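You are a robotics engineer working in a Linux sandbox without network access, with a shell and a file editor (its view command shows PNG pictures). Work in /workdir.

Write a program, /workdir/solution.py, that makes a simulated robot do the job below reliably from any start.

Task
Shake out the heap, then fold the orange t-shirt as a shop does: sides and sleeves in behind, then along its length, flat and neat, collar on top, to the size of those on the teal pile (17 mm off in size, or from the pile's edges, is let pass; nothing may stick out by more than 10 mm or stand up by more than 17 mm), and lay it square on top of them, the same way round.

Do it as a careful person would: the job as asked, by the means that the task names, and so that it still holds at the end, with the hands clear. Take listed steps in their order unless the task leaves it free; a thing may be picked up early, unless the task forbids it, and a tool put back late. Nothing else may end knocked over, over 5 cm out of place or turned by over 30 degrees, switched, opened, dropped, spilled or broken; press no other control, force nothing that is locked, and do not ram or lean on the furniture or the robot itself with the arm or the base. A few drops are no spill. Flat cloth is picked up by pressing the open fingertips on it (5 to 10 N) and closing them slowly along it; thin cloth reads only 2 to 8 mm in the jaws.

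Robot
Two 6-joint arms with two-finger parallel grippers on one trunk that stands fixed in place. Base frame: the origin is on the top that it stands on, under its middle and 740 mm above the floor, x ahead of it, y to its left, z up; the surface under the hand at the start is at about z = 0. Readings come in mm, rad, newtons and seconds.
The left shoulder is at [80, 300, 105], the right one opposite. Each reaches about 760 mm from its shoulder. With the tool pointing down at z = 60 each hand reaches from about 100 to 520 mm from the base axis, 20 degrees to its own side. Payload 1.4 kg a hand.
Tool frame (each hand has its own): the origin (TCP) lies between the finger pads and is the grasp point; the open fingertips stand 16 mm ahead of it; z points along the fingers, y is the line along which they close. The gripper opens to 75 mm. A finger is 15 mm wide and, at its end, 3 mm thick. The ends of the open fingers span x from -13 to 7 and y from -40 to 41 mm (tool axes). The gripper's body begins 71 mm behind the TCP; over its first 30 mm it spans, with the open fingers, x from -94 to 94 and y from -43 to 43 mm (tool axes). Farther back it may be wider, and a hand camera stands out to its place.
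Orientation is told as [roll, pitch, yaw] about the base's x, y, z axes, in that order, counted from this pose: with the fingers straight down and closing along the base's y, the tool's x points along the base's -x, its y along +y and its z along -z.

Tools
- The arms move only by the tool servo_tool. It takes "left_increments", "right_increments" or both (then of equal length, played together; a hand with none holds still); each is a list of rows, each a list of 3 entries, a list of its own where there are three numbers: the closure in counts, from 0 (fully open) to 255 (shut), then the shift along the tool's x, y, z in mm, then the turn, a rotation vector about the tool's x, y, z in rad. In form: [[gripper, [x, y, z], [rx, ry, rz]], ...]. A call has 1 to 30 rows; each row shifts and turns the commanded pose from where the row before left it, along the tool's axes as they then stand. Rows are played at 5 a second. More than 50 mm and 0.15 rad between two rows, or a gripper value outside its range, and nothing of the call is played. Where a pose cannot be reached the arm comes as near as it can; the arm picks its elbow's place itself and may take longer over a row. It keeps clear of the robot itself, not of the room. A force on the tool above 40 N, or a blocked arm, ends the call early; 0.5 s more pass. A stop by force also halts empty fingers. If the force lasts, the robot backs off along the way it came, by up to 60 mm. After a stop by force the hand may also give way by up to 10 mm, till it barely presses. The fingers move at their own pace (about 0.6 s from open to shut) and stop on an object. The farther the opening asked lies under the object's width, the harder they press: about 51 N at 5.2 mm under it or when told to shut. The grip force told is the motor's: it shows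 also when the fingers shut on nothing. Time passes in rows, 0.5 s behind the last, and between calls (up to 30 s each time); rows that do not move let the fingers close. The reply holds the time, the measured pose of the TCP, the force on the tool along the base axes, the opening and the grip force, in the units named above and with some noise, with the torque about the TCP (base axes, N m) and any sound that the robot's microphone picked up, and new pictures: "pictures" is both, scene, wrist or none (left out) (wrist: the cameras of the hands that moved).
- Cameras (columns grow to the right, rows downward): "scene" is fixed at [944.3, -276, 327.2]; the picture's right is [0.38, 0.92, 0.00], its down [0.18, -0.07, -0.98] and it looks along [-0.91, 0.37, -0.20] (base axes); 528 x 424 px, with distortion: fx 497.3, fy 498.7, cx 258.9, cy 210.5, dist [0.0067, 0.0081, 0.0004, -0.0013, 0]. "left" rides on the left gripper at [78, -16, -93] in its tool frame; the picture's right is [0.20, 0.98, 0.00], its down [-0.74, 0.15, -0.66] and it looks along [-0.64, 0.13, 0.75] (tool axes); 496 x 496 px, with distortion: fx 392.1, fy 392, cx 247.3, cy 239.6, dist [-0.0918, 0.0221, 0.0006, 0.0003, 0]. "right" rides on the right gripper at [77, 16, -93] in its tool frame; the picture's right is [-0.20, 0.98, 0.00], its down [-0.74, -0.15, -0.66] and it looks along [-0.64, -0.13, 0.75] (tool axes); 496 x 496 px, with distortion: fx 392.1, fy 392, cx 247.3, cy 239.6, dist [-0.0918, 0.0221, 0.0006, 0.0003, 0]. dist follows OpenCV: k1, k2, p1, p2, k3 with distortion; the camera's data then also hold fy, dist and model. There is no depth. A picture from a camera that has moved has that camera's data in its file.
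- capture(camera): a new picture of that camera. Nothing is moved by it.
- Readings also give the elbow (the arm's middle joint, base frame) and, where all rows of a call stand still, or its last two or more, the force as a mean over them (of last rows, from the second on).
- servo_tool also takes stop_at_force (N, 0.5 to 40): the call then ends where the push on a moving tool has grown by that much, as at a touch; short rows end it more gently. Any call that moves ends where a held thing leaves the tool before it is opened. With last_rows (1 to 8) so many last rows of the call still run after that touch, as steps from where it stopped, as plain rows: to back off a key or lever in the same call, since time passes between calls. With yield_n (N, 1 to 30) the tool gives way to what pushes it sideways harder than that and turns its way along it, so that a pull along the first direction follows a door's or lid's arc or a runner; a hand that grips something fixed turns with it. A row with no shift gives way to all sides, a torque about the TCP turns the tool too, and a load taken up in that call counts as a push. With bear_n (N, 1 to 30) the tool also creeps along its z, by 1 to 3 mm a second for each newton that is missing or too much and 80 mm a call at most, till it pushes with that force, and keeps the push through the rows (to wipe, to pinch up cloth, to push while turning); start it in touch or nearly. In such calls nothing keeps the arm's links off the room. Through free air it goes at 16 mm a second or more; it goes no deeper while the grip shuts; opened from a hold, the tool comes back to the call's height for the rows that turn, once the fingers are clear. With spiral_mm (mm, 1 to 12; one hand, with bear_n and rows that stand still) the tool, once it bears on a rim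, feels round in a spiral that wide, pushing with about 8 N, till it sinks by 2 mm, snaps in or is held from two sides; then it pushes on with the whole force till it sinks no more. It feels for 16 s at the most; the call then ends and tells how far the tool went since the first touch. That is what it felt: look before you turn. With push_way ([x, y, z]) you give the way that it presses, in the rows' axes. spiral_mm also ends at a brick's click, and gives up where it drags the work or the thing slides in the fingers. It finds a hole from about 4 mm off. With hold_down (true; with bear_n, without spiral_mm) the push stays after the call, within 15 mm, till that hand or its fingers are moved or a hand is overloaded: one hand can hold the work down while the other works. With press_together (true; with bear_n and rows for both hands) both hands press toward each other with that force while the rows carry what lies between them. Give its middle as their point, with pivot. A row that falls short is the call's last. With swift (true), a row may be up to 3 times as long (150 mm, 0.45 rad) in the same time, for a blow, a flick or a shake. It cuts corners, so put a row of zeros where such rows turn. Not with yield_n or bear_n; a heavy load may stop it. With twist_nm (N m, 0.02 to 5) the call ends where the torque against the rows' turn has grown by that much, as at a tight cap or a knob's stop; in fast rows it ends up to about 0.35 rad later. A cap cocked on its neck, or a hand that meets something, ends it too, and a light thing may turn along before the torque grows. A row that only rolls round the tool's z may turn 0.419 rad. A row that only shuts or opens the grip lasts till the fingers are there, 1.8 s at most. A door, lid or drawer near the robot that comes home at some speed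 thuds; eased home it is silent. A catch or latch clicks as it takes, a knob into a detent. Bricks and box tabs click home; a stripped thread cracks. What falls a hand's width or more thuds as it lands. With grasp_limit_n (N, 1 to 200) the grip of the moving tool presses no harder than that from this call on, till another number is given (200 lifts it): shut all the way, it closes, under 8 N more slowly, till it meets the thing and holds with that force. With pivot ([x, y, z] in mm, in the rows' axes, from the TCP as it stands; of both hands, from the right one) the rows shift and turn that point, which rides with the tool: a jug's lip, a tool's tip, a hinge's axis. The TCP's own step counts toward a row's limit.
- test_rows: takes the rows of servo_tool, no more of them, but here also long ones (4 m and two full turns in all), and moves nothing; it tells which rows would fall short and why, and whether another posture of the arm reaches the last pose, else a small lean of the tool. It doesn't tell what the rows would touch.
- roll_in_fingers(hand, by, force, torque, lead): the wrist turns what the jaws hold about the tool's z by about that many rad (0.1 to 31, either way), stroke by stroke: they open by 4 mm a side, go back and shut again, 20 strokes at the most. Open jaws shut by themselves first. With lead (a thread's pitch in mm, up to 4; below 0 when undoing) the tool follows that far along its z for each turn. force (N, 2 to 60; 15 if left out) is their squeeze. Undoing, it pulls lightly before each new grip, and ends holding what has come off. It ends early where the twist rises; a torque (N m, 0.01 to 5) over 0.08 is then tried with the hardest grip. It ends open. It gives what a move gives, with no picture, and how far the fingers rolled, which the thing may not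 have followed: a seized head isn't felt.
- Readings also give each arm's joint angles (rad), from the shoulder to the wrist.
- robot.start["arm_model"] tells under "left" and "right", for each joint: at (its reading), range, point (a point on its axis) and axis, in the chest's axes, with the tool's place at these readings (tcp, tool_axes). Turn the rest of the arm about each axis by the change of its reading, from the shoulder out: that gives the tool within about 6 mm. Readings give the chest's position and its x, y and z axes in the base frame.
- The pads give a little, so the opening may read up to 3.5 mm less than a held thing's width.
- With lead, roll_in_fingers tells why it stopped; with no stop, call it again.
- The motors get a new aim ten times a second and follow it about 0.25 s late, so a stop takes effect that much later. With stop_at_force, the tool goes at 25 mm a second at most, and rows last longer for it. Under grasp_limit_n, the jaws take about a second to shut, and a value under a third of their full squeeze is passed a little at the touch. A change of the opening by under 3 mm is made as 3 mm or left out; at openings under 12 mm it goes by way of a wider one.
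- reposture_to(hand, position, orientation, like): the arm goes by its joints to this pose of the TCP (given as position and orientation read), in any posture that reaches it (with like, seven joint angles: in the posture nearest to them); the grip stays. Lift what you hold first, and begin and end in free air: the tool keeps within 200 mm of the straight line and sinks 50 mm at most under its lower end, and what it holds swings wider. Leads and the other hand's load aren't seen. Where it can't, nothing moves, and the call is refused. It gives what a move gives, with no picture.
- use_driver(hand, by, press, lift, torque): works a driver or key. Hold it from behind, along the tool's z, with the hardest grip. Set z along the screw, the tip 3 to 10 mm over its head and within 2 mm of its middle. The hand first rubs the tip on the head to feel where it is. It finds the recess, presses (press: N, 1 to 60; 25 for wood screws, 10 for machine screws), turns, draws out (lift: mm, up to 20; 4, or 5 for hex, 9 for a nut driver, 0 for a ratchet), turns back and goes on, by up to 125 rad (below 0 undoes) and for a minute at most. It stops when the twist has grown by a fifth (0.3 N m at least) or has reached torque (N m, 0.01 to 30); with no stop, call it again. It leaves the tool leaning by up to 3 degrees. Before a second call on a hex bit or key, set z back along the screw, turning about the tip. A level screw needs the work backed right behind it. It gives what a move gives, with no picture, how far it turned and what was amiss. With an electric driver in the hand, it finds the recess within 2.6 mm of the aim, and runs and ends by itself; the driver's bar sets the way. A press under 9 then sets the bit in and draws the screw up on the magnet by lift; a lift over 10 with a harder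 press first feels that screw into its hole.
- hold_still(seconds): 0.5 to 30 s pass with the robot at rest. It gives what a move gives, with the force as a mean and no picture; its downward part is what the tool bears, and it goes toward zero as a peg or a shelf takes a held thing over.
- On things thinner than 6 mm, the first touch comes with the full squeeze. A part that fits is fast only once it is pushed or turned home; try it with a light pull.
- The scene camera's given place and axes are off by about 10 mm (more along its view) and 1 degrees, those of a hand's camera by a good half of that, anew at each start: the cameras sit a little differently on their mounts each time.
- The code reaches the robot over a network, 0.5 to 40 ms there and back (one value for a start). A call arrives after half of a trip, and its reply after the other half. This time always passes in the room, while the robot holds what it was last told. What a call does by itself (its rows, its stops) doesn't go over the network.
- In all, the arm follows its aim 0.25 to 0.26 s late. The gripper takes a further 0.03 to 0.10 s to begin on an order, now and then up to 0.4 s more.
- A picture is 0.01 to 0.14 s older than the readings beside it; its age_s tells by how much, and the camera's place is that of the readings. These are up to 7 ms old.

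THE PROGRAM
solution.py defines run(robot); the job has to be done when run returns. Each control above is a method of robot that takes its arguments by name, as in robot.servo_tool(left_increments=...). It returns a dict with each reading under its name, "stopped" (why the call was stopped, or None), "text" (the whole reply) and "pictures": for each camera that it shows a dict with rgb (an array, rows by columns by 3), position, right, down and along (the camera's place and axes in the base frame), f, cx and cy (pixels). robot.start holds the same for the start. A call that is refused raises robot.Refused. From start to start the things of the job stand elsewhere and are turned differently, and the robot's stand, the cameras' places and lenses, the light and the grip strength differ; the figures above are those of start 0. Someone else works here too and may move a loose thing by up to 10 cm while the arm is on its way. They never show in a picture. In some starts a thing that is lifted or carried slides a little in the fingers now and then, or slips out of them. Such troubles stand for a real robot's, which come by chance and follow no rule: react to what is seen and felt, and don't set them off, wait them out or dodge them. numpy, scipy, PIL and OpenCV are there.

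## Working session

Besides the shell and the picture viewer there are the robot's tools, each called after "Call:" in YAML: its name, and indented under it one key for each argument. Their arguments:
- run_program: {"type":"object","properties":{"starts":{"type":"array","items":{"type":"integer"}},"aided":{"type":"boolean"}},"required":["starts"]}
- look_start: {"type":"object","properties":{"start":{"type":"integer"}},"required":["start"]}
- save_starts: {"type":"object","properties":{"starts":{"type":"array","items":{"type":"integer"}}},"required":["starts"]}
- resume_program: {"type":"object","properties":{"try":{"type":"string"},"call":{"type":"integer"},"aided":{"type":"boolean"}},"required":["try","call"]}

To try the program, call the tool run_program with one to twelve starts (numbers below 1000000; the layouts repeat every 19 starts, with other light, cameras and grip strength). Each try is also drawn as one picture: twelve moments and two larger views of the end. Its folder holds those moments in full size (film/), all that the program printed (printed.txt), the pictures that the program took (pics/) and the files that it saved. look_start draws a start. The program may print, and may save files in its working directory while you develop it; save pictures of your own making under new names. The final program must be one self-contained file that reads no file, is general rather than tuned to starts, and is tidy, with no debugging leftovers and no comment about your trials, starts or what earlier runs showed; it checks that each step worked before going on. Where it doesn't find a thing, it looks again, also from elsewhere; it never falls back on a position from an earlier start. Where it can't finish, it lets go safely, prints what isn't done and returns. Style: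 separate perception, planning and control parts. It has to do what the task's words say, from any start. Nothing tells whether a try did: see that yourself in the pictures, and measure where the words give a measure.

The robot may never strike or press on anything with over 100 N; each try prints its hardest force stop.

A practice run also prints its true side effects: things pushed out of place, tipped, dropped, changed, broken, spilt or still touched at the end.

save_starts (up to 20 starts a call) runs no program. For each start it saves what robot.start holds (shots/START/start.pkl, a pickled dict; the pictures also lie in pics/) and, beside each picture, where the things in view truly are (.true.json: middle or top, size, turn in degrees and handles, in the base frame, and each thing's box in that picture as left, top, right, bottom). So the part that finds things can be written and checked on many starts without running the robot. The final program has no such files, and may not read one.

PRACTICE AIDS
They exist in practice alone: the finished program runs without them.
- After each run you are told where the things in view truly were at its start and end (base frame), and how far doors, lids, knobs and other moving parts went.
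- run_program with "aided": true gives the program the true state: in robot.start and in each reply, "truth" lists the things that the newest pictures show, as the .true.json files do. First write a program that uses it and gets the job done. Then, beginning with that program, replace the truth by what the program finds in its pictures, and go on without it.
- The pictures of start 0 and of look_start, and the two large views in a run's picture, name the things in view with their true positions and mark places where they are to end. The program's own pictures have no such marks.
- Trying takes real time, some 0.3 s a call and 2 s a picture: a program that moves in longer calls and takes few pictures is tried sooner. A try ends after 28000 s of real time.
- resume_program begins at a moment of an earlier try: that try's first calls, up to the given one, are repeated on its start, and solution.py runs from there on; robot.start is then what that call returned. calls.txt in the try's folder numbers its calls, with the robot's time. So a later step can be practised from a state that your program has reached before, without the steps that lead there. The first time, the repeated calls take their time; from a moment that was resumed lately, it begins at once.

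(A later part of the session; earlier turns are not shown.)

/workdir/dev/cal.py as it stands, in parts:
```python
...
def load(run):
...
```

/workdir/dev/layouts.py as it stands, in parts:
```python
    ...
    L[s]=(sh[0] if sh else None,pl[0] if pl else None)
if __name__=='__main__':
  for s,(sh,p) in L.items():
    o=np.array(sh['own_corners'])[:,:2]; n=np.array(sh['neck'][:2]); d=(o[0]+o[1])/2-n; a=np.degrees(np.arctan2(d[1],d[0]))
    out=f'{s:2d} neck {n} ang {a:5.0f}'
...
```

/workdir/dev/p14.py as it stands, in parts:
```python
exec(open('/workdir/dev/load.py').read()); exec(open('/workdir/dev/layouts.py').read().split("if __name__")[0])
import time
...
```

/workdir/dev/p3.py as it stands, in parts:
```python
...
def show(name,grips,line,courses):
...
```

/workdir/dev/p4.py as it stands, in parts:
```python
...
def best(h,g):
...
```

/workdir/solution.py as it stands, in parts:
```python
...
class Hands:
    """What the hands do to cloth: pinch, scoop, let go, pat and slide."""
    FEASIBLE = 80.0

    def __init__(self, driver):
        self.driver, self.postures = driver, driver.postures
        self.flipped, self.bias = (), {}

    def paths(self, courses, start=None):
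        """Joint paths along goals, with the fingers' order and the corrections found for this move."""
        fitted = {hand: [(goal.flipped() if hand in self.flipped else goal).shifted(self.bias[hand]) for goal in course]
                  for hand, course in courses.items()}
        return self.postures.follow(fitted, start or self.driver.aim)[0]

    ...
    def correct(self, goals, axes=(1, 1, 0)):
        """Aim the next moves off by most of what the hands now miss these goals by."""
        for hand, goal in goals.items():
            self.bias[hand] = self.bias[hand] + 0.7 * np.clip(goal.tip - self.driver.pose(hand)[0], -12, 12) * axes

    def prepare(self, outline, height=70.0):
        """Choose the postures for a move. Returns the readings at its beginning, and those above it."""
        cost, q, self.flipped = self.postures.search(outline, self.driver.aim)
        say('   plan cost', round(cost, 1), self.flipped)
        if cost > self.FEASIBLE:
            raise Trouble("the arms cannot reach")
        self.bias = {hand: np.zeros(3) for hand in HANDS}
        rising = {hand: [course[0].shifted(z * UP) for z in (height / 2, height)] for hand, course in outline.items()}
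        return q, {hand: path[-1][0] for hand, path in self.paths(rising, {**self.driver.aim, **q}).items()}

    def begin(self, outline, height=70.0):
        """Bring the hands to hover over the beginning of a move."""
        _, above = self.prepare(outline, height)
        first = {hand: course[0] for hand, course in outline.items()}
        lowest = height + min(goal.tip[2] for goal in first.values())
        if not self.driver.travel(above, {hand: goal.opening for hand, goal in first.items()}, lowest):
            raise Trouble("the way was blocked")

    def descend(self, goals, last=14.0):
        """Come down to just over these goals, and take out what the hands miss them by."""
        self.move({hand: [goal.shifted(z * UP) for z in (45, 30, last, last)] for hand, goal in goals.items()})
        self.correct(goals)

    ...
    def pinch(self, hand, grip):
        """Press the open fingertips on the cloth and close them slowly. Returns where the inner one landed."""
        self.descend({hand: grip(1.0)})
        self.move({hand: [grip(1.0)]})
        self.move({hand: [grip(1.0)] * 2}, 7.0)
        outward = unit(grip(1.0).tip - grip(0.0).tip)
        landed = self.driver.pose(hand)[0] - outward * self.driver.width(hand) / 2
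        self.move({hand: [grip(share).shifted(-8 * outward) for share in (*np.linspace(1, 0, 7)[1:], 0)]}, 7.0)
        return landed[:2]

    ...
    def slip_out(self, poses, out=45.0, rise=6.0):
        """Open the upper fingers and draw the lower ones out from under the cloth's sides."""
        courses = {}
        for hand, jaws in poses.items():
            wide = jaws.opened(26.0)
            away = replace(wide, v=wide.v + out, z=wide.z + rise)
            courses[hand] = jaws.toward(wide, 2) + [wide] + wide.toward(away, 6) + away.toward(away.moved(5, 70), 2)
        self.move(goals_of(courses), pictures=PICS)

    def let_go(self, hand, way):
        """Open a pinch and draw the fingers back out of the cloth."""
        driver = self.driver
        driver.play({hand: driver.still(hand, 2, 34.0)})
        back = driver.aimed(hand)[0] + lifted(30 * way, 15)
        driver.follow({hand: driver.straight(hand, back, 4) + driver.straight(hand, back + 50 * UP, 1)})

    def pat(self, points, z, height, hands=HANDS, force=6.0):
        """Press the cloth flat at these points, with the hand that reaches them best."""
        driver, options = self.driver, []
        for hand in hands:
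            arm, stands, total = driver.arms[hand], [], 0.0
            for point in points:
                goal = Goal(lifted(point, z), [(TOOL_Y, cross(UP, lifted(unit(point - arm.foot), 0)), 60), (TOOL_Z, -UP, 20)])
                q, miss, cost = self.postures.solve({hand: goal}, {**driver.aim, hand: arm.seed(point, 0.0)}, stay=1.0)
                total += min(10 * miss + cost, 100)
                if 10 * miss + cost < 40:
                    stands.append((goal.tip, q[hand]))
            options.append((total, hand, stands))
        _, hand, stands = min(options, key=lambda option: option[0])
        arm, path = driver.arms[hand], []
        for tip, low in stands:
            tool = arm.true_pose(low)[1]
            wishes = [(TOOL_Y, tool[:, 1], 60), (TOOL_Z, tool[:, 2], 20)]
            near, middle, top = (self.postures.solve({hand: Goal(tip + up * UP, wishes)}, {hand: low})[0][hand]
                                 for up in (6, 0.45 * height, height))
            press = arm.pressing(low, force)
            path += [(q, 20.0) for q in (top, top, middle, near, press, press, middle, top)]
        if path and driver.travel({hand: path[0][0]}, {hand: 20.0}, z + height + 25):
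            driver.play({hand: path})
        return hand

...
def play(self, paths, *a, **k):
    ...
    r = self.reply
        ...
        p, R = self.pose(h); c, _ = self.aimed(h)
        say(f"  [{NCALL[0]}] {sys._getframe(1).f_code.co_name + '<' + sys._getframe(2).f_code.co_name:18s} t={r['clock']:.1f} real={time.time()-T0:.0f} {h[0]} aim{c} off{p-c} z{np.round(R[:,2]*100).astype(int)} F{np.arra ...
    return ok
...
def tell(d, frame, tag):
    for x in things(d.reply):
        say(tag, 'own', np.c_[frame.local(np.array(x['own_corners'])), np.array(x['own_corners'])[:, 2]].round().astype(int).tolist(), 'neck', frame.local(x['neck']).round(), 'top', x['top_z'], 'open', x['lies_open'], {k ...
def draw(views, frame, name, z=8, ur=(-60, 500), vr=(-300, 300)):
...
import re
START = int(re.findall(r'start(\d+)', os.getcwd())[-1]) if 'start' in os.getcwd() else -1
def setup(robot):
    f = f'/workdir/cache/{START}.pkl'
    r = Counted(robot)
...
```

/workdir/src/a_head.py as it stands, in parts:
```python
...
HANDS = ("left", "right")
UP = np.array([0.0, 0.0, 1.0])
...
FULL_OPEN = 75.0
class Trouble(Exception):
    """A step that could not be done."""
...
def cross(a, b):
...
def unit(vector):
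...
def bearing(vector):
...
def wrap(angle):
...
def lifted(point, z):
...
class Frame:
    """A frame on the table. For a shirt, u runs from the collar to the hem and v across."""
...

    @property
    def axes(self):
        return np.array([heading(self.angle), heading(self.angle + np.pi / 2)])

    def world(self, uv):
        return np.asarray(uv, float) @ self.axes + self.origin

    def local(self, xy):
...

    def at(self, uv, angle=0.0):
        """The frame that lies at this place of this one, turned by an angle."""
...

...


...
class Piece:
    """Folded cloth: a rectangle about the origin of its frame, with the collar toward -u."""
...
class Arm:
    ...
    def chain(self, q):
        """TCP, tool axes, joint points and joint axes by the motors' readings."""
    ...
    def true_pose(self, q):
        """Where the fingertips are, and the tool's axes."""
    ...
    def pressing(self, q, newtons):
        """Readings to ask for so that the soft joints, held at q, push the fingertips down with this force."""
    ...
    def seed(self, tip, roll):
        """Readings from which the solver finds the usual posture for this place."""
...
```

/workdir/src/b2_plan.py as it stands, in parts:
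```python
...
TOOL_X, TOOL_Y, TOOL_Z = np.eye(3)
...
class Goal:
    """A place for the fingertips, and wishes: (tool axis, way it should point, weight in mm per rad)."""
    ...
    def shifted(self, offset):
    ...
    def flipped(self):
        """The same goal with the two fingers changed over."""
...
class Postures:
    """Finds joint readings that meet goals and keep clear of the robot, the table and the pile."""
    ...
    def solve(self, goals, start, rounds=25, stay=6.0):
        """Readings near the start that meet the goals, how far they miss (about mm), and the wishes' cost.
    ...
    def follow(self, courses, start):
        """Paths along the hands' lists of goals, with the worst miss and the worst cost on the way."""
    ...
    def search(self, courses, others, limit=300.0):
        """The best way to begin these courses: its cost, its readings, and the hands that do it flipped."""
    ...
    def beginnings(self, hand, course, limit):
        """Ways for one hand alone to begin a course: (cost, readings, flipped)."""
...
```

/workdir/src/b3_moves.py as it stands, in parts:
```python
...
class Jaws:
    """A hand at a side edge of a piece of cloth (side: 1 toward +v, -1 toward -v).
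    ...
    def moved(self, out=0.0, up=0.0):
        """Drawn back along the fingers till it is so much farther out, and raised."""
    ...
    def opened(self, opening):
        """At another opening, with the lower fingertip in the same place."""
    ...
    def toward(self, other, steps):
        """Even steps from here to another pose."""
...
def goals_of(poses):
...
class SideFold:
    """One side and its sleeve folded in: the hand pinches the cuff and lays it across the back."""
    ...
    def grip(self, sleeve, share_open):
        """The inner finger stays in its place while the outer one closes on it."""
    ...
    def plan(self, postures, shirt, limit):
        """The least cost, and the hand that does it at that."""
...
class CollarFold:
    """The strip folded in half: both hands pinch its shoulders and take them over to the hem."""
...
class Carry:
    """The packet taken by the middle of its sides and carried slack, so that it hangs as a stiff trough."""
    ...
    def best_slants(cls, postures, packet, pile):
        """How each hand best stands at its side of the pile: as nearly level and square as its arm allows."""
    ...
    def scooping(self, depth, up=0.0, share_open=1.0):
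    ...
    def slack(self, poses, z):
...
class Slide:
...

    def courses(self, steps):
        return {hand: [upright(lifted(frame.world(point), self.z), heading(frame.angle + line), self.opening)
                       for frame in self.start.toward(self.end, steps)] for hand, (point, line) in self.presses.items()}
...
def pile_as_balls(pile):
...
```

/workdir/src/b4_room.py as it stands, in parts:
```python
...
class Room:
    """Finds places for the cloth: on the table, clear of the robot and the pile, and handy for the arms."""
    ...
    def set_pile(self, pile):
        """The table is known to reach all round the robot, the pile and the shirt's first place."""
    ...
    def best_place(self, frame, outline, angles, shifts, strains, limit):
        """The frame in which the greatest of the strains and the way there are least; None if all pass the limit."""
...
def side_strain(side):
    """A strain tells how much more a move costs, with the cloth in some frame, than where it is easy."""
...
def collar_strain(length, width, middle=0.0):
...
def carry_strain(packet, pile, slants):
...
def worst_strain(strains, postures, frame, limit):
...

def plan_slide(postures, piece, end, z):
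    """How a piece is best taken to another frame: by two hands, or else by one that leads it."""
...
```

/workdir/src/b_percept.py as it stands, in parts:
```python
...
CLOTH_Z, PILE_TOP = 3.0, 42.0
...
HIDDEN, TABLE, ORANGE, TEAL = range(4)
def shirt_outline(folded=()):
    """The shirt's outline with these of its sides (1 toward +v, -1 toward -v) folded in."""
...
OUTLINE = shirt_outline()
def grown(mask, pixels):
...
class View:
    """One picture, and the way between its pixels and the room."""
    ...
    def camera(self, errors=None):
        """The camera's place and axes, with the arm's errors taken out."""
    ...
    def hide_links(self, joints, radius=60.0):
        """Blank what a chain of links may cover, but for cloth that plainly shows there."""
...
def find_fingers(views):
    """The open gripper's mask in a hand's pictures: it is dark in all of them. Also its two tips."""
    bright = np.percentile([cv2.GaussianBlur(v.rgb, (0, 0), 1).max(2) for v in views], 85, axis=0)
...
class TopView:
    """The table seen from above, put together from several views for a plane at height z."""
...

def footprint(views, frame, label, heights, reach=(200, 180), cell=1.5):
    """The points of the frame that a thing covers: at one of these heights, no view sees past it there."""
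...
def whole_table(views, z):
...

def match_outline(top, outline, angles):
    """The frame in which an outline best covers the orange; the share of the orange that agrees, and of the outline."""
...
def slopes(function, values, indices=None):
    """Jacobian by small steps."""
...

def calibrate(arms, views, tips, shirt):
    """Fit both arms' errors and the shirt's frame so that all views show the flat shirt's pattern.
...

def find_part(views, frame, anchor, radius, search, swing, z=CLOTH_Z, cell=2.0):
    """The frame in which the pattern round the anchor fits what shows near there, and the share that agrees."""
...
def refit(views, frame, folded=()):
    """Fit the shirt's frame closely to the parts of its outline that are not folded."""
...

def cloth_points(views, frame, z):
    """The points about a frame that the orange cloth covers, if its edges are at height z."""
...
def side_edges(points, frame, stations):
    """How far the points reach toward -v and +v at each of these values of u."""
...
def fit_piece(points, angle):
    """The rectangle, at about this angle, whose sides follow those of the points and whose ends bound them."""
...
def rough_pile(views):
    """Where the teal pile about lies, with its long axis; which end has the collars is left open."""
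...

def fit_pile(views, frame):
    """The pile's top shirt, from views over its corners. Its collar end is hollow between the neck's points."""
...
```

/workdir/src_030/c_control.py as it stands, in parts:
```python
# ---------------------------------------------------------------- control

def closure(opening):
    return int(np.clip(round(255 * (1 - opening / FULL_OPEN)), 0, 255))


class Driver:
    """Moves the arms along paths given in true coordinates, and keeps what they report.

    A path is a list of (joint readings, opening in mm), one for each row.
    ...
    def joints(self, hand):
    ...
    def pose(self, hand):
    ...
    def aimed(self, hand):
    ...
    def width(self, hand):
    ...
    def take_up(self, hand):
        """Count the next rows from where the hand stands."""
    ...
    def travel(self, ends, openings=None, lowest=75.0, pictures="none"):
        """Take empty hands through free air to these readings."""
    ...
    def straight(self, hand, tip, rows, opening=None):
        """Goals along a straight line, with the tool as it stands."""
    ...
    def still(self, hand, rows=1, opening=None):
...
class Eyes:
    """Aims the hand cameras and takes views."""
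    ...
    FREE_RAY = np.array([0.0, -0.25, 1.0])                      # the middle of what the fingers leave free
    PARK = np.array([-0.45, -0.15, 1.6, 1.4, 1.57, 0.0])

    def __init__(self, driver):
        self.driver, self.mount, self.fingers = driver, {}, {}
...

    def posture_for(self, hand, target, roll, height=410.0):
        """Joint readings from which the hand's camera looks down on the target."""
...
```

```bash
cd /workdir && python3 - <<'EOF'
s=open('src/c_control.py').read()
i=s.index('    def posture_for(')
s=s[:i]+'''    def posture_for(self, hand, target, roll, plumb):
        """Joint readings from which the hand's camera looks down on the target; if plumb, from right above it."""
        arm = self.driver.arms[hand]
        place, axes = self.mount[hand]

        def misfit(q):
            tip, tool = arm.true_pose(np.r_[q, self.WRISTS[roll]])
            eye, ray = tip + tool @ place, -UP if plumb else tool @ axes @ self.FREE_RAY
            hit = eye[:2] - ray[:2] * eye[2] / min(ray[2], -0.2)
            return np.r_[hit - target, 2 * (eye[2] - self.HEIGHT), 3000 * (q[1] - np.clip(q[1], -0.42, 0.45))]

        q = np.array([bearing(target - arm.foot) * arm.axes[0, 2] - 0.35 * roll, -0.2, 1.5])
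        for _ in range(12):
            residual, jacobian = slopes(misfit, q)
            q = q - np.clip(np.linalg.lstsq(jacobian, residual, rcond=None)[0], -0.25, 0.25)
        return np.r_[q, self.WRISTS[roll]]

    def park(self, *hands):
        away = [hand for hand in hands if np.abs(self.driver.aim[hand] - self.PARK).max() > 0.05]
        if away:
            self.driver.travel({hand: self.PARK for hand in away}, dict.fromkeys(away, FULL_OPEN))

    def look_from(self, postures):
        """Move the given hands to these joint readings and take their cameras' views."""
        driver = self.driver
        if not driver.travel(postures, dict.fromkeys(postures, FULL_OPEN), pictures="wrist"):
            driver.play({hand: driver.still(hand, 2, FULL_OPEN) for hand in postures}, "wrist")
        return [self.view(hand) for hand in postures]

    def view(self, hand):
        driver = self.driver
        view = View(driver.reply["pictures"][hand], driver.arms[hand], driver.joints(hand))
        if hand in self.fingers:
            view.labels[self.fingers[hand]] = HIDDEN
        for other in HANDS:
            tcp, _, points, _ = driver.arms[other].chain(driver.joints(other))
            foot = lifted(points[0], 0)
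            view.hide_links([foot, *points[1:3]] if other == hand else [foot, *points[1:], tcp])
        return view

    def look_at(self, hand, target, roll=1, plumb=False):
        self.park(other_hand(hand))
        return self.look_from({hand: self.posture_for(hand, np.asarray(target), roll, plumb)})[0]

    def handiest(self, point):
        return min(HANDS, key=lambda hand: abs(np.linalg.norm(point - self.driver.arms[hand].foot) - 390))

    def look_over(self, points):
        """Views of these points, each by the hand that sees it best; the hand that is out begins."""
        order = sorted(HANDS, key=lambda hand: -np.abs(self.driver.aim[hand] - self.PARK).max())
        return [self.look_at(hand, point) for hand in order for point in points if self.handiest(point) == hand]

    def look_round(self, frame):
        """Views from above the corners of a folded shirt."""
        corners = frame.world(Piece(frame, 260.0, 220.0).outline)
        return [self.look_at(self.handiest(frame.origin), corner, plumb=True) for corner in corners]

    def sweep(self):
        """Views of all the table within reach."""
        def swung(angle):
            return np.r_[angle, -0.2, 1.45, self.WRISTS[1]]

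        self.park(*HANDS)
        views = [view for angle in (-0.9, -0.35, 0.1) for view in self.look_from(dict.fromkeys(HANDS, swung(angle)))]
        for hand in HANDS:
            self.driver.travel({other_hand(hand): swung(-0.6)})
            views += self.look_from({hand: swung(0.6)})
        return views

    def study(self, hand, points):
        """Views of these points from many postures, high and low, from which the arm's errors show."""
        arm, views = self.driver.arms[hand], []
        reach = np.linalg.norm(points - arm.foot, axis=1)
        for roll in (1, -1):
            views += [self.look_at(hand, points[k], roll) for k in np.argsort(reach * -roll) if 230 < reach[k] < 700]
        for k in np.argsort(np.abs(reach - 440))[:2]:
            out = unit(points[k] - arm.foot)
            tip = arm.foot + out * np.clip(reach[k] - 20, 260, 500)
            goal = Goal(lifted(tip, 130), [(TOOL_Y, cross(UP, lifted(out, 0)), 50), (TOOL_Z, unit(lifted(0.42 * out, -1)), 50)])
            q, miss, _ = self.driver.postures.solve({hand: goal}, {hand: arm.seed(tip, 0.0)}, stay=1.0)
            if miss < 2 and reach[k] < 640:
                self.park(other_hand(hand))
                views += self.look_from(q)
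        return views

    def learn_fingers(self, views):
        """Blank each hand's own fingers in its views from now on. Returns where their tips show."""
        tips = {}
        for hand in HANDS:
            own = [view for view in views if view.arm is self.driver.arms[hand]]
            mask, tips[hand] = find_fingers(own)
            self.fingers[hand] = grown(mask, 3)
            for view in own:
                view.labels[self.fingers[hand]] = HIDDEN
        return tips
'''
s=s.replace('''    PARK = np.array([-0.45, -0.15, 1.6, 1.4, 1.57, 0.0])
''','''    PARK = np.array([-0.45, -0.15, 1.6, 1.4, 1.57, 0.0])
    HEIGHT = 410.0
''')
s=s.replace('''# ---------------------------------------------------------------- control

''','''

# ---------------------------------------------------------------- control

def other_hand(hand):
    return HANDS[hand == HANDS[0]]


''')
open('src/c_control.py','w').write(s)
EOF
rm src/d_survey.py
cat > src/e_skills.py <<'EOF'


class Hands:
    """What the hands do to cloth: pinch, scoop, let go, pat and slide."""
    FEASIBLE = 110.0

    def __init__(self, driver, eyes):
        self.driver, self.eyes, self.postures = driver, eyes, driver.postures
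        self.flipped, self.bias = (), {}

    def paths(self, courses, start=None):
        """Joint paths along goals, with the fingers' order and the corrections found for this move."""
        fitted = {hand: [(goal.flipped() if hand in self.flipped else goal).shifted(self.bias[hand]) for goal in course]
                  for hand, course in courses.items()}
        return self.postures.follow(fitted, start or self.driver.aim)[0]

    def move(self, courses, push=0.0):
        """Follow goals, pressing down with so many newtons. Returns whether that ran to its end."""
        arms = self.driver.arms
        return self.driver.play({hand: [(arms[hand].pressing(q, push), opening) for q, opening in path]
                                 for hand, path in self.paths(courses).items()})

    def glide(self, first, second, steps):
        return self.move(goals_of({hand: first[hand].toward(second[hand], steps) + [second[hand]] for hand in first}))

    def correct(self, goals, axes=(1, 1, 0)):
        """Aim the next moves off by most of what the hands now miss these goals by."""
        for hand, goal in goals.items():
            self.bias[hand] = self.bias[hand] + 0.7 * np.clip(goal.tip - self.driver.pose(hand)[0], -12, 12) * axes

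    def prepare(self, outline, height=70.0):
        """Choose the postures for a move and park the idle hand. Returns the readings above its beginning."""
        self.eyes.park(*(hand for hand in HANDS if hand not in outline))
        cost, q, self.flipped = self.postures.search(outline, self.driver.aim)
        if cost > self.FEASIBLE:
            raise Trouble("the arms cannot reach")
        self.bias = {hand: np.zeros(3) for hand in HANDS}
        rising = {hand: [course[0].shifted(z * UP) for z in (height / 2, height)] for hand, course in outline.items()}
        return {hand: path[-1][0] for hand, path in self.paths(rising, {**self.driver.aim, **q}).items()}

    def begin(self, outline, height=70.0):
        """Bring the hands to hover over the beginning of a move."""
        first = {hand: course[0] for hand, course in outline.items()}
        lowest = height + min(goal.tip[2] for goal in first.values())
        if not self.driver.travel(self.prepare(outline, height), {hand: goal.opening for hand, goal in first.items()}, lowest):
            raise Trouble("the way was blocked")

    def descend(self, goals, last=14.0):
        """Come down to just over these goals, and take out what the hands miss them by."""
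        self.move({hand: [goal.shifted(z * UP) for z in (45, 30, last, last)] for hand, goal in goals.items()})
        self.correct(goals)

    def holding(self, thinnest, thickest=np.inf, hands=HANDS):
        return all(thinnest < self.driver.width(hand) < thickest for hand in hands)

    def pinch(self, hand, grip):
        """Press the open fingertips on the cloth and close them slowly. Returns where the inner one landed."""
        self.descend({hand: grip(1.0)})
        self.move({hand: [grip(1.0)]})
        self.move({hand: [grip(1.0)] * 2}, 7.0)
        outward = unit(grip(1.0).tip - grip(0.0).tip)
        landed = self.driver.pose(hand)[0] - outward * self.driver.width(hand) / 2
        self.move({hand: [grip(share).shifted(-8 * outward) for share in (*np.linspace(1, 0, 7)[1:], 0)]}, 7.0)
        return landed[:2]

    def nip(self, fold):
        """Stand the outer fingers on the table beside the cloth's edges, close them over those, and lift a little."""
        self.descend({hand: jaws.goal() for hand, jaws in fold.open.items()})
        shut = {hand: replace(jaws.moved(-6), opening=0.0) for hand, jaws in fold.open.items()}
        return (self.move(goals_of({hand: [jaws.moved(0, 6), jaws, jaws] for hand, jaws in fold.open.items()}), 0.5)
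                and self.move(goals_of({hand: jaws.toward(shut[hand], 6) + [shut[hand]]
                                        for hand, jaws in fold.open.items()}), 1.0)
                and self.glide(shut, fold.held, 3))

    def scoop(self, carry):
        """Slide the lower fingers under the packet's sides, close the upper ones down on it, and lift a little."""
        def course(poses):
            return goals_of({hand: [pose[hand] for pose in poses] for hand in HANDS})

        self.descend({hand: jaws.goal() for hand, jaws in carry.scooping(-carry.GAP).items()}, 10.0)
        depths = np.r_[-carry.GAP, np.linspace(-carry.GAP, carry.DEPTH, 8), carry.DEPTH]
        shares = np.r_[np.linspace(1, 0, 8)[1:], 0]
        return (self.move(course([carry.scooping(depth) for depth in depths]), 0.5)
                and self.move(course([carry.scooping(carry.DEPTH, 0, share) for share in shares]), 2.0)
                and self.glide(carry.scooping(carry.DEPTH, 3, 0), carry.held, 4))

    def slip_out(self, poses, out=45.0, rise=6.0):
        """Open the upper fingers and draw the lower ones out from under the cloth's sides."""
        courses = {}
        for hand, jaws in poses.items():
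            wide = replace(jaws.opened(26.0), care=1.0)
            away = replace(wide, u=wide.u - out * np.sin(wide.toe + wide.skew), v=wide.v + out * np.cos(wide.toe + wide.skew),
                           z=wide.z + rise)
            courses[hand] = jaws.toward(wide, 2) + [wide] + wide.toward(away, 6) + away.toward(away.moved(5, 70), 2)
        self.move(goals_of(courses))

    def let_go(self, hand, way):
        """Open a pinch and draw the fingers back out of the cloth."""
        driver = self.driver
        driver.play({hand: driver.still(hand, 2, 34.0)})
        back = driver.aimed(hand)[0] + lifted(30 * way, 15)
        driver.follow({hand: driver.straight(hand, back, 4) + driver.straight(hand, back + 50 * UP, 1)})

    def pat(self, points, z, height, force=6.0):
        """Press the cloth flat at these points, with the hand that reaches them best."""
        driver, options = self.driver, []
        for hand in HANDS:
            arm, stands, total = driver.arms[hand], [], 0.0
            for point in points:
                goal = Goal(lifted(point, z), [(TOOL_Y, cross(UP, lifted(unit(point - arm.foot), 0)), 60), (TOOL_Z, -UP, 20)])
                q, miss, cost = self.postures.solve({hand: goal}, {hand: arm.seed(point, 0.0)}, stay=1.0)
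                total += min(10 * miss + cost, 100)
                if 10 * miss + cost < 40:
                    stands.append((goal.tip, q[hand]))
            options.append((total, hand, stands))
        _, hand, stands = min(options, key=lambda option: option[0])
        arm, path = driver.arms[hand], []
        for tip, low in stands:
            tool = arm.true_pose(low)[1]
            wishes = [(TOOL_Y, tool[:, 1], 60), (TOOL_Z, tool[:, 2], 20)]
            near, middle, top = (self.postures.solve({hand: Goal(tip + up * UP, wishes)}, {hand: low})[0][hand]
                                 for up in (6, 0.45 * height, height))
            press = arm.pressing(low, force)
            path += [(q, 20.0) for q in (top, top, middle, near, press, press, middle, top)]
        self.eyes.park(other_hand(hand))
        if path and driver.travel({hand: path[0][0]}, {hand: 20.0}, z + height + 25):
            driver.play({hand: path})

    def slide(self, slide, force):
        """Press on the cloth and take it along over the table."""
        self.begin(slide.outline())
        steps = int(max(np.linalg.norm(slide.end.origin - slide.start.origin) / 12,
                        abs(slide.end.angle - slide.start.angle) * slide.radius / 12)) + 2
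        courses = slide.courses(steps)
        self.descend({hand: course[0] for hand, course in courses.items()}, 25.0)
        self.move({hand: [course[0].shifted(8 * UP)] for hand, course in courses.items()})
        self.move({hand: course[:1] + course + course[-1:] for hand, course in courses.items()}, force)
        self.rise(*courses)

    def rise(self, *hands):
        driver = self.driver
        tips = {hand: driver.pose(hand)[0] for hand in hands}
        driver.follow({hand: [goal for up in (5, 35, 75) for goal in driver.straight(hand, tip + up * UP, 1)]
                       for hand, tip in tips.items()})

    def put_down(self):
        """Lower what the hands may hold, open them and go clear."""
        driver = self.driver
        tips = {hand: driver.aimed(hand)[0] for hand in HANDS if driver.opening[hand] < 5}
        if tips:
            driver.follow({hand: driver.straight(hand, lifted(tip, min(tip[2], PILE_TOP + 25)), 8) for hand, tip in tips.items()})
            driver.play({hand: driver.still(hand, 3, 30.0) for hand in tips})
            driver.follow({hand: driver.straight(hand, driver.aimed(hand)[0] - 45 * driver.aimed(hand)[1][:, 2], 5) for hand in tips})
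            self.rise(*tips)
        self.eyes.park(*HANDS)
EOF
python3 - <<'EOF'
s=open('/workdir/src/b3_moves.py').read()
s=s.replace('''    def courses(self, steps):
        return {hand: [upright''','''    @property
    def radius(self):
        return max(130.0, *(np.linalg.norm(point) for point, _ in self.presses.values()))

    def courses(self, steps):
        return {hand: [upright''')
open('/workdir/src/b3_moves.py','w').write(s)
EOF
cat > src/f_job.py <<'EOF'


# ---------------------------------------------------------------- the job

class Job:
    """The steps in their order. Each looks first, has a few tries, and checks what it did."""
    TRIES = 3

    def __init__(self, robot):
        self.driver = Driver(robot)
        self.eyes = Eyes(self.driver)
        self.hands = Hands(self.driver, self.eyes)
        self.postures = self.driver.postures
        self.room = self.pile = None
        self.shirt, self.folded = None, []      # the shirt's frame and its folded sides, till it is folded in half
        self.packet = self.slants = None

    def steps(self):
        return [("finding the shirt and the pile", self.survey),
                ("laying the shirt out within reach", self.spread_out),
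                *(("folding in a side and its sleeve", lambda side=side: self.fold_side(side)) for side in SideFold.ORDER),
                ("folding the shirt along its length", self.fold_in_half),
                ("turning it the same way round as the pile", self.turn_packet),
                ("laying it on the pile", self.lay_on_pile),
                ("flattening it square on the pile", self.finish)]

    # ---- looking

    def survey(self):
        """Look over the table, find the flat shirt and calibrate both arms on it; then find the pile."""
        arms, views = self.driver.arms, []
        for _ in range(self.TRIES):
            views += self.eyes.sweep()
            shirt, _, _ = match_outline(whole_table(views, CLOTH_Z), OUTLINE, np.radians(np.arange(-180, 180, 4)))
            if shirt is not None:
                corners = shirt.world([[410, 140], [410, -140], [120, 190], [120, -190]])
                views += self.eyes.study("right", corners) + self.eyes.study("left", corners)
                self.shirt, misfit = calibrate(arms, views, self.eyes.learn_fingers(views), shirt)
                if misfit < 3.0:
                    break
                for arm in arms.values():
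                    arm.errors = np.zeros_like(arm.errors)
                views = []
        else:
            raise Trouble("no orange shirt was found lying open")
        self.room = Room(arms, self.shirt)
        self.find_pile(rough_pile(views))

    def find_pile(self, guess):
        for _ in range(self.TRIES):
            guess = guess or rough_pile(self.eyes.sweep())
            if guess is not None:
                views = self.eyes.look_round(guess)
                self.pile = fit_pile(views, guess)
                if self.pile and np.linalg.norm(self.pile.frame.origin - guess.origin) < 30:
                    self.room.set_pile(self.pile)
                    self.postures.obstacles = pile_as_balls(self.pile)
                    return
                guess = rough_pile(views)
        raise Trouble("the teal pile was not found")

    def find_cloth(self, guess, outline, z):
        """Look at the cloth where it should be, and farther afield if it isn't all there. Returns frame and views."""
        low, high = outline.min(0), outline.max(0)
        middle, spread = (low + high) / 2, np.maximum((high - low) / 2 - [110, 170], [0, 0])
        spots = [middle + spread * way for way in ([-1, -1], [1, -1], [1, 1], [-1, 1])[:4 if spread[1] else 2]]
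        angles, frame = guess.angle + np.radians(np.arange(-40, 41, 4)), guess
        for _ in range(self.TRIES):
            views = self.eyes.look_over(frame.world(spots))
            found, agreement, cover = match_outline(whole_table(views, z), outline, angles)
            if agreement > 0.8 and cover > 0.75 and np.linalg.norm(found.world(middle) - frame.world(middle)) < 50:
                return found, views
            if found is None:
                found = match_outline(whole_table(self.eyes.sweep(), z), outline, angles)[0]
            frame = found or frame
        raise Trouble("the shirt does not lie as it should")

    def find_shirt(self):
        frame, views = self.find_cloth(self.shirt, shirt_outline(self.folded), CLOTH_Z)
        self.shirt = refit(views, frame, self.folded)
        return views

    def find_strip(self):
        """The shirt with both sides folded in, as wide as it is at the shoulders."""
        points = cloth_points(self.find_shirt(), self.shirt, 5.5)
        strip = fit_piece(points, self.shirt.angle)
        low, high = side_edges(points, strip.collar, [CollarFold.GRIP_U + 4])[0]
        aside = (low + high) / 2
        return Piece(strip.frame.at([0, aside / 2], -aside / strip.length), strip.length, high - low)

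    def find_packet(self):
        frame, views = self.find_cloth(self.packet.frame, self.packet.outline, 12.0)
        views += [self.eyes.look_at(other_hand(self.eyes.handiest(frame.origin)), frame.origin)]
        self.packet = fit_piece(cloth_points(views, frame, 12.0), frame.angle)

    # ---- bringing the cloth within reach

    def slide_to(self, piece, end, z, force):
        slide = plan_slide(self.postures, piece, end, z)
        if slide is None:
            raise Trouble("no hand can slide the shirt")
        self.hands.slide(slide, force)

    def place_shirt(self, strains):
        """Slide the open shirt to where these moves are easy. Returns False if there is no such place."""
        for _ in range(self.TRIES):
            if worst_strain(strains, self.postures, self.shirt, 6.0) < 6.0:
                break
            outline = shirt_outline(self.folded)
            place = self.room.best_place(self.shirt, outline, np.linspace(-0.3, 0.3, 7), np.arange(-160, 161, 20), strains, 20.0)
            if place is None:
                return False
            low, high = np.clip([outline.min(0), outline.max(0)], [0, -166], [434, 166])
            self.slide_to(Piece(self.shirt.at((low + high) / 2), *(high - low)), place.at((low + high) / 2), CLOTH_Z, 6.0)
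            self.shirt = place
            self.find_shirt()
        return True

    def spread_out(self):
        """Put the shirt where all its folds can be made, or else both side folds."""
        self.find_shirt()
        sides = [side_strain(side) for side in SideFold.ORDER]
        self.place_shirt(sides + [collar_strain(436.0, 178.0, 201.0)]) or self.place_shirt(sides)

    def place_strip(self):
        """Slide the strip to where both hands can fold it."""
        for _ in range(self.TRIES):
            strip = self.find_strip()
            strains = [collar_strain(strip.length, strip.width)]
            now = worst_strain(strains, self.postures, strip.frame, 300.0)
            place = now > 10 and self.room.best_place(strip.frame, strip.outline, np.linspace(-0.9, 0.9, 13),
                                                      np.arange(-200, 201, 25), strains, min(45.0, now - 8))
            if not place:
                return strip
            self.slide_to(strip, place, 8.0, 7.0)
            self.shirt = place.at(strip.frame.local(self.shirt.origin))
        return self.find_strip()

    # ---- folding

    def fold_side(self, side):
        fold = SideFold(side)
        for attempt in range(self.TRIES):
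            if attempt:
                self.find_shirt()
            self.place_shirt([side_strain(side)])
            if self.take_sleeve_over(fold) and self.press_side(fold):
                return
        raise Trouble("the sleeve could not be taken over")

    def take_sleeve_over(self, fold):
        driver, hands, shirt = self.driver, self.hands, self.shirt
        hand = fold.plan(self.postures, shirt, hands.FEASIBLE)[1]
        view, = self.eyes.look_from(hands.prepare({hand: fold.outline(shirt)}, 55.0))
        sleeve, agreement = find_part([view], shirt, fold.sleeve, 75, 24, 0.2, cell=1.0)
        if agreement < 0.5:
            return False
        landed = hands.pinch(hand, lambda share_open: fold.grip(sleeve, share_open))
        tip, tool = driver.pose(hand)
        held = hands.holding(1.0, hands=[hand])
        if held:
            dragged = Frame(shirt.origin + tip[:2] - landed, shirt.angle)
            driver.follow({hand: fold.course(dragged, sleeve, tool, tip[:2], sleeve.local(landed), 16)})
        hands.let_go(hand, -fold.onward @ shirt.axes * held)
        return held

    def press_side(self, fold):
        """Check the new fold and pat it flat. Returns False if the side still lies open."""
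        side, stations = fold.side, np.linspace(25, 415, 8)
        views = self.eyes.look_over(self.shirt.world([[110, 20 * side], [340, 20 * side]]))
        self.shirt = refit(views, self.shirt, self.folded + [side])
        edge = side * side_edges(cloth_points(views, self.shirt, 8.0), self.shirt, stations)[:, int(side > 0)]
        if edge.max() > fold.line + 35:
            return False
        self.folded.append(side)
        along = np.c_[stations, np.polyval(np.polyfit(stations, edge, 1), stations) - 12][::-1]
        spots = np.vstack([along, [[100, 15], [120, -35], [160, -5]]]) * [1, side]
        self.hands.pat(self.shirt.world(spots), CLOTH_Z, 35.0 + 10 * len(self.folded))
        return True

    def fold_in_half(self):
        hands = self.hands
        for _ in range(self.TRIES):
            strip = self.place_strip()
            fold = CollarFold(strip)
            hands.begin(fold.outline())
            if hands.nip(fold) and hands.holding(1.0):
                break
            hands.slip_out(fold.held)
        else:
            raise Trouble("the shoulders could not be taken")
        arch = fold.arch(32)
        if not hands.move(goals_of(arch)):
            raise Trouble("the arms were stopped over the fold")
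        hands.slip_out({hand: course[-1] for hand, course in arch.items()})
        self.packet = Piece(strip.frame.at([strip.length / 2 - 90, 0], np.pi), 226.0, strip.width + 4)
        self.find_packet()
        if abs(self.packet.length - self.pile.length) > 45:
            raise Trouble("the fold did not halve the shirt")

    # ---- stacking

    def turn_packet(self):
        """Turn the packet on the table till its collar is toward the robot and both hands can carry it."""
        for attempt in range(self.TRIES + 1):
            packet = self.packet
            if self.slants is None:
                turned = replace(packet, frame=Frame(packet.frame.origin, self.pile.frame.angle / 4 - 0.45))
                self.slants = Carry.best_slants(Postures(self.driver.arms), turned, self.pile)
            if self.slants is None:
                raise Trouble("the pile is out of reach")
            strains = [carry_strain(packet, self.pile, self.slants)]
            now = worst_strain(strains, self.postures, packet.frame, 300.0)
            place = now > 15 and attempt < self.TRIES and self.room.best_place(
                packet.frame, packet.outline, wrap(np.arange(-0.75, 0.2, 0.15) - packet.frame.angle),
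                np.arange(-120, 121, 30), strains, min(50.0, now - 10))
            if not place:
                return
            self.slide_to(packet, place.at([0, 0], 0.04 * (place.angle - packet.frame.angle)), 8.0, 8.0)
            self.packet = replace(packet, frame=place)
            self.find_packet()

    def lay_on_pile(self):
        hands = self.hands
        for attempt in range(self.TRIES):
            self.find_pile(self.pile.frame)
            self.find_packet()
            self.turn_packet()
            carry = Carry(self.packet, self.pile, self.slants)
            hands.begin(carry.outline())
            if hands.scoop(carry) and hands.holding(4.8 if attempt < self.TRIES - 1 else 1.0):
                break
            hands.slip_out(carry.held)
        else:
            raise Trouble("the folded shirt could not be taken up")
        hands.bias = {hand: np.zeros(3) for hand in HANDS}
        low, up = carry.slack(carry.held, 65.0), carry.slack(carry.held, carry.HEIGHT)
        over, near = carry.slack(carry.laid, carry.HEIGHT), carry.slack(carry.laid, PILE_TOP + 60)
        for first, second, steps in ((carry.held, low, 6), (low, up, 6), (up, over, 20), (over, near, 5)):
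            if not hands.glide(first, second, steps) or not hands.holding(1.0):
                raise Trouble("the folded shirt was lost on the way")
        hands.correct({hand: jaws.goal() for hand, jaws in near.items()}, (1, 1, 1))
        hands.glide(near, carry.laid, 6)
        hands.slip_out(carry.laid)

    def finish(self):
        pile = self.pile
        spots = [[u, v] for u, row in ((90, (-70, 70)), (15, (70, -70)), (-55, (-70, 0, 70))) for v in row]
        self.eyes.park(*HANDS)
        self.hands.pat(pile.frame.world(spots), PILE_TOP + 10, 60.0)
        views = self.eyes.look_round(pile.frame)
        self.eyes.park(*HANDS)
        uv = footprint(views, pile.frame, ORANGE, np.arange(PILE_TOP, PILE_TOP + 40, 4))
        if len(uv) < 5000:
            raise Trouble("the shirt does not lie on the pile")
        beyond = np.r_[-uv.min(0), uv.max(0)] - np.tile([pile.length, pile.width], 2) / 2
        print("The shirt lies on the pile, %.0f by %.0f mm; its edges are at most %.0f mm off the pile's."
              % (*np.ptp(uv, axis=0), np.abs(beyond).max()))
        if np.abs(beyond).max() > 17:
            raise Trouble("the shirt does not lie square")


def run(robot):
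    job = Job(robot)
    steps = job.steps()
    for number, (_, step) in enumerate(steps):
        try:
            step()
        except (Trouble, robot.Refused) as trouble:
            print(f"Stopped: {trouble}. Not done: " + "; ".join(name for name, _ in steps[number:]) + ".")
            job.hands.put_down()
            return
EOF
cat > src/x_dev.py <<'EOF'


# ================================================================ DEV OVERLAY
import pickle, time, os, sys, re, traceback
np.set_printoptions(precision=1, suppress=True, linewidth=200)
T0 = time.time()
LOG = open('log.txt', 'w')
START = int(re.findall(r'start(\d+)', os.getcwd())[-1]) if 'start' in os.getcwd() else -1
NCALL, PICS, JOB = [0], set(), [None]
def say(*a):
    print(*a, file=LOG, flush=True)
def things(reply, name='orange'):
    t = reply.get('truth') or []
    t = t['things'] if isinstance(t, dict) else t
    return [x for x in t if name in x['name']]
def fmt(f):
    if isinstance(f, Piece): return fmt(f.frame) + ' %.0fx%.0f' % (f.length, f.width)
    return '(%.0f,%.0f,%.2f)' % (*f.origin, f.angle) if isinstance(f, Frame) else str(f)
def callers(n=5):
    f, out = sys._getframe(2), []
    while f and len(out) < n:
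        if f.f_code.co_name not in ('wrapped', '<listcomp>', '<lambda>', 'play'): out.append(f.f_code.co_name)
        f = f.f_back
    return out
_play = Driver.play
def play(self, paths, pictures='none', *a, **k):
    who = callers()
    if pictures == 'none' and who[0] != 'travel' and PICS & set(who[:4]): pictures = 'both'
    ok = _play(self, paths, pictures, *a, **k)
    r = self.reply
    for h in paths:
        p, R = self.pose(h); c, _ = self.aimed(h)
        say(f"  [{NCALL[0]}] {'<'.join(who[:3]):28s} t={r['clock']:.1f} real={time.time()-T0:.0f} {h[0]} aim{c} off{p-c} z{np.round(R[:,2]*100).astype(int)} F{np.array(r[h+'_wrist_force'])} w={r[h+'_gripper_width']}", '' if ok else 'FAIL %s %s' % (r['stopped'], [x for x in r['text'].split('\n') if 'reach' in x]))
    if not ok: say('R FAIL', NCALL[0], '<'.join(who[:3]), r['stopped'], [x for x in r['text'].split('\n') if 'reach' in x])
    return ok
Driver.play = play
class Counted:
    def __init__(s, r): s.r = r; s.start = r.start; s.Refused = r.Refused
    def __getattr__(s, n):
        def f(*a, **k):
            NCALL[0] += 1
            return getattr(s.r, n)(*a, **k)
        return f
def tell(frame, tag):
    for x in things(JOB[0].driver.reply):
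        say('R  ', tag, 'own', np.c_[frame.local(np.array(x['own_corners'])), np.array(x['own_corners'])[:, 2]].round().astype(int).tolist(), 'neck', frame.local(x['neck']).round(), 'top', x['top_z'], 'open', x['lies_open'])
def draw(views, frame, name, z=8, ur=(-60, 500), vr=(-300, 300), us=(0, 217, 434)):
    t = TopView(views, frame, ur, vr, z, 1.0); im = t.rgb.copy()
    for v in (-94.5, 94.5): im[::6, int(v - vr[0])] = (0, 0, 255)
    for u in us: im[int(u - ur[0]), ::6] = (0, 0, 255)
    cv2.imwrite(name + '.png', im[..., ::-1])
def draw_piece(views, frame, name, z): draw(views, frame, name, z, (-180, 180), (-170, 170), (-114.5, 114.5))
def after(owner, name, fn):
    old = owner[name] if isinstance(owner, dict) else getattr(owner, name)
    def wrapped(*a, **k):
        r = old(*a, **k); fn(r, *a, **k); return r
    owner.__setitem__(name, wrapped) if isinstance(owner, dict) else setattr(owner, name, wrapped)
G = globals(); LAST = {}
def W(): return [JOB[0].driver.width(h) for h in HANDS]
def keep(name, views):
    pickle.dump([(v.rgb, v.labels, v.lens, v.distortion, v.camera()) for v in views], open(name + '.pkl', 'wb'))
def _shirt(r, job):
    say('R shirt', NCALL[0], fmt(job.shirt), job.folded, [tuple(e) for e in side_edges(cloth_points(r, job.shirt, 6), job.shirt, (20, 60, 120, 200, 280, 350, 420)).astype(int).tolist()] if job.folded else '')
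    draw(r, job.shirt, 'v%03d_shirt' % NCALL[0], 5); tell(job.shirt, 'shirt')
def _packet(r, job):
    say('R packet', NCALL[0], fmt(job.packet)); draw_piece(LAST['pts'], job.packet.frame, 'v%03d_packet' % NCALL[0], 15); tell(job.packet.frame, 'packet')
def _pile(r, views, frame):
    say('R pile', NCALL[0], fmt(r), [(r.frame.local(x['centre']).round().tolist(), round(float(np.degrees(wrap(np.radians(x['yaw'] - 90) - r.frame.angle))), 1)) for x in things(JOB[0].driver.reply, 'teal')] if r else '')
    if r: draw_piece(views, r.frame, 'v_pile', 36); keep('pile', views)
def extent(p, name):
    rows = [p[np.abs(p[:, 0] - u) < 4, 1] for u in (-85, -60, -30, 0, 40, 85)]; cols = [p[np.abs(p[:, 1] - v) < 4, 0] for v in (-70, 0, 70)]
    c, s, a = cv2.minAreaRect(np.float32(p)); a = (a + 45) % 90 - 45
    say('R', name, 'box u', p[:, 0].min(), p[:, 0].max(), 'v', p[:, 1].min(), p[:, 1].max(), 'rect', np.round(c), np.round(sorted(s)), round(a, 1), 'sides', [(int(r.min()), int(r.max())) for r in rows if len(r)], 'ends', [(int(r.min()), int(r.max())) for r in cols if len(r)])
def _foot(r, views, frame, label, *a):
    if label == ORANGE and len(r):
        extent(r, 'FINAL'); draw_piece(views, frame, 'v%03d_final' % NCALL[0], 60); tell(frame, 'final'); keep('final', views)
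after(Job, 'find_shirt', _shirt); after(Job, 'find_packet', _packet); after(G, 'fit_pile', _pile); after(G, 'footprint', _foot)
after(G, 'cloth_points', lambda r, views, *a: LAST.update(pts=views))
after(Job, 'find_strip', lambda r, job: say('R strip', fmt(r)))
after(G, 'match_outline', lambda r, *a: say('   match', fmt(r[0]), round(r[1], 2), round(r[2], 2)))
after(G, 'find_part', lambda r, v, shirt, *a, **k: say('R   sleeve', shirt.local(r[0].world(a[0])) - a[0], round(r[0].angle - shirt.angle, 2), round(r[1], 2)))
after(G, 'calibrate', lambda r, *a: say('R calibrated', fmt(r[0]), round(r[1], 2)))
after(G, 'plan_slide', lambda r, p, piece, end, z: say('R slide', NCALL[0], fmt(piece.frame), '->', fmt(end), r and {h: (p.round().tolist(), round(l, 1)) for h, (p, l) in r.presses.items()}))
after(Hands, 'pinch', lambda r, *a: say('R   pinch', NCALL[0], W())); after(Hands, 'nip', lambda r, *a: say('R   nip', NCALL[0], r, W()))
after(Hands, 'scoop', lambda r, h, c: say('R   scoop', NCALL[0], r, W(), JOB[0].slants))
after(Hands, 'prepare', lambda r, h, o, *a: say('R   plan', callers()[1:3], round(h.postures.search(o, h.driver.aim)[0]), h.flipped))
def side_views(piece, z, name):
    job = JOB[0]; d = job.driver; ims = []
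    for frame, side, far in ((piece.frame, -1, piece.width / 2), (piece.frame.at([0, 0], np.pi / 2), 1, piece.length / 2), (piece.frame, 1, piece.width / 2)):
        opts = []
        for h in HANDS:
            for u in (-100, 100):
                g = Jaws(frame, side, u, far + 110, z + 45, 1.4, toe=-np.sign(u) * 0, opening=75.).goal()
                for gg in (g, g.flipped()):
                    for c, q, fl in d.postures.beginnings(h, [gg], 25):
                        tip, tool = d.arms[h].true_pose(q); eye = tip + tool @ job.eyes.mount[h][0]; ax = tool @ job.eyes.mount[h][1]
                        loc = ax.T @ (lifted(piece.frame.origin, z) - eye); opts.append((abs(loc[1] / loc[2] + .25) + c / 100, h, q))
        if opts and min(o[0] for o in opts) < .6:
            _, h, q = min(opts, key=lambda o: o[0]); job.eyes.park(other_hand(h)); d.travel({h: q}, {h: 75.}, z + 130, 'wrist')
            ims.append(np.rot90(d.reply['pictures'][h]['rgb'], 1 if d.pose(h)[1][2, 1] > 0 else -1)); job.hands.rise(h); job.eyes.park(h)
    if ims: cv2.imwrite(name + '.png', np.hstack(ims)[..., ::-1])
_survey = Job.survey
def survey(job):
    f = f'/workdir/cache/{START}.pkl'
    if not os.path.exists(f):
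        _survey(job); pickle.dump((job.driver.robot.start, {h: job.driver.arms[h].errors for h in HANDS}, (job.shirt.origin, job.shirt.angle), job.eyes.fingers), open(f, 'wb')); return
    _, e, sh, job.eyes.fingers = pickle.load(open(f, 'rb'))
    for h in HANDS: job.driver.arms[h].errors = e[h]
    job.shirt = Frame(*sh); job.room = Room(job.driver.arms, job.shirt); job.eyes.park(*HANDS)
    exec(open('/workdir/dev/layouts.py').read().split('if __name__')[0], LAST); p = LAST['L'][START % 19][1]
    job.find_pile(Frame(np.array(p['centre'][:2]), np.radians(p['yaw'] - 90)))
Job.survey = survey
def state(job): return dict(start=job.driver.robot.start, errors={h: job.driver.arms[h].errors for h in HANDS}, fingers=job.eyes.fingers, shirt=(job.shirt.origin, job.shirt.angle), folded=list(job.folded), table=job.room.table, slants=job.slants, **{k: v and (v.frame.origin, v.frame.angle, v.length, v.width) for k, v in (('pile', job.pile), ('packet', job.packet))})
HOOKS, RESUME, STOP = {}, None, 99
def run(robot):
    r, first = Counted(robot), 0
    if robot.start['clock'] > 0:
        s = pickle.load(open(f'/workdir/runs/{RESUME[0]}/state{RESUME[1]}.pkl', 'rb')); first = RESUME[1]; r.start = s['start']
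    job = JOB[0] = Job(r); d = job.driver
    if first:
        d.reply = robot.start; job.eyes.fingers = s['fingers']; job.shirt = Frame(*s['shirt']); job.folded = s['folded']; job.slants = s['slants']
        for h in HANDS: d.arms[h].errors = s['errors'][h]; d.take_up(h); d.opening[h] = d.width(h)
        job.pile, job.packet = (v and Piece(Frame(v[0], v[1]), v[2], v[3]) for v in (s['pile'], s['packet']))
        job.room = Room(d.arms, job.shirt); job.room.table = s['table']; job.room.set_pile(job.pile); d.postures.obstacles = pile_as_balls(job.pile)
    HOOKS.get('init', lambda j: 0)(job)
    for k, (name, step) in list(enumerate(job.steps()))[first:STOP]:
        if k: pickle.dump(state(job), open(f'state{k}.pkl', 'wb'))
        say('R == step', k, name, 'at call', NCALL[0], 't', round(d.reply['clock']), 'real', round(time.time() - T0))
        try:
            step(); HOOKS.get(k, lambda j: 0)(job)
        except Exception as e:
            say('R TROUBLE', repr(e), '' if isinstance(e, Trouble) else traceback.format_exc()); print('TROUBLE', repr(e)); job.hands.put_down(); return
EOF
cat > dev/mk.sh <<'EOF'
#!/bin/bash
cd /workdir; F="src/a_head.py src/b_percept.py src/b2_plan.py src/b3_moves.py src/b4_room.py src/c_control.py src/e_skills.py src/f_job.py"
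if [ $# -gt 0 ]; then cat $F src/x_dev.py "$@" > solution.py; else cat $F > solution.py; fi; python3 -m py_compile solution.py; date
EOF
cat > dev/e25.py <<'EOF'
PICS |= {'lay_on_pile'}
HOOKS[4] = lambda job: side_views(job.packet, 0, 's_packet')
HOOKS[7] = lambda job: side_views(job.pile, 42, 's_final')
EOF
dev/mk.sh dev/e25.py; python3 -m pyflakes solution.py 2>&1 | head
```

```text
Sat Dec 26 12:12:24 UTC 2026
python3.13: No module named pyflakes
```

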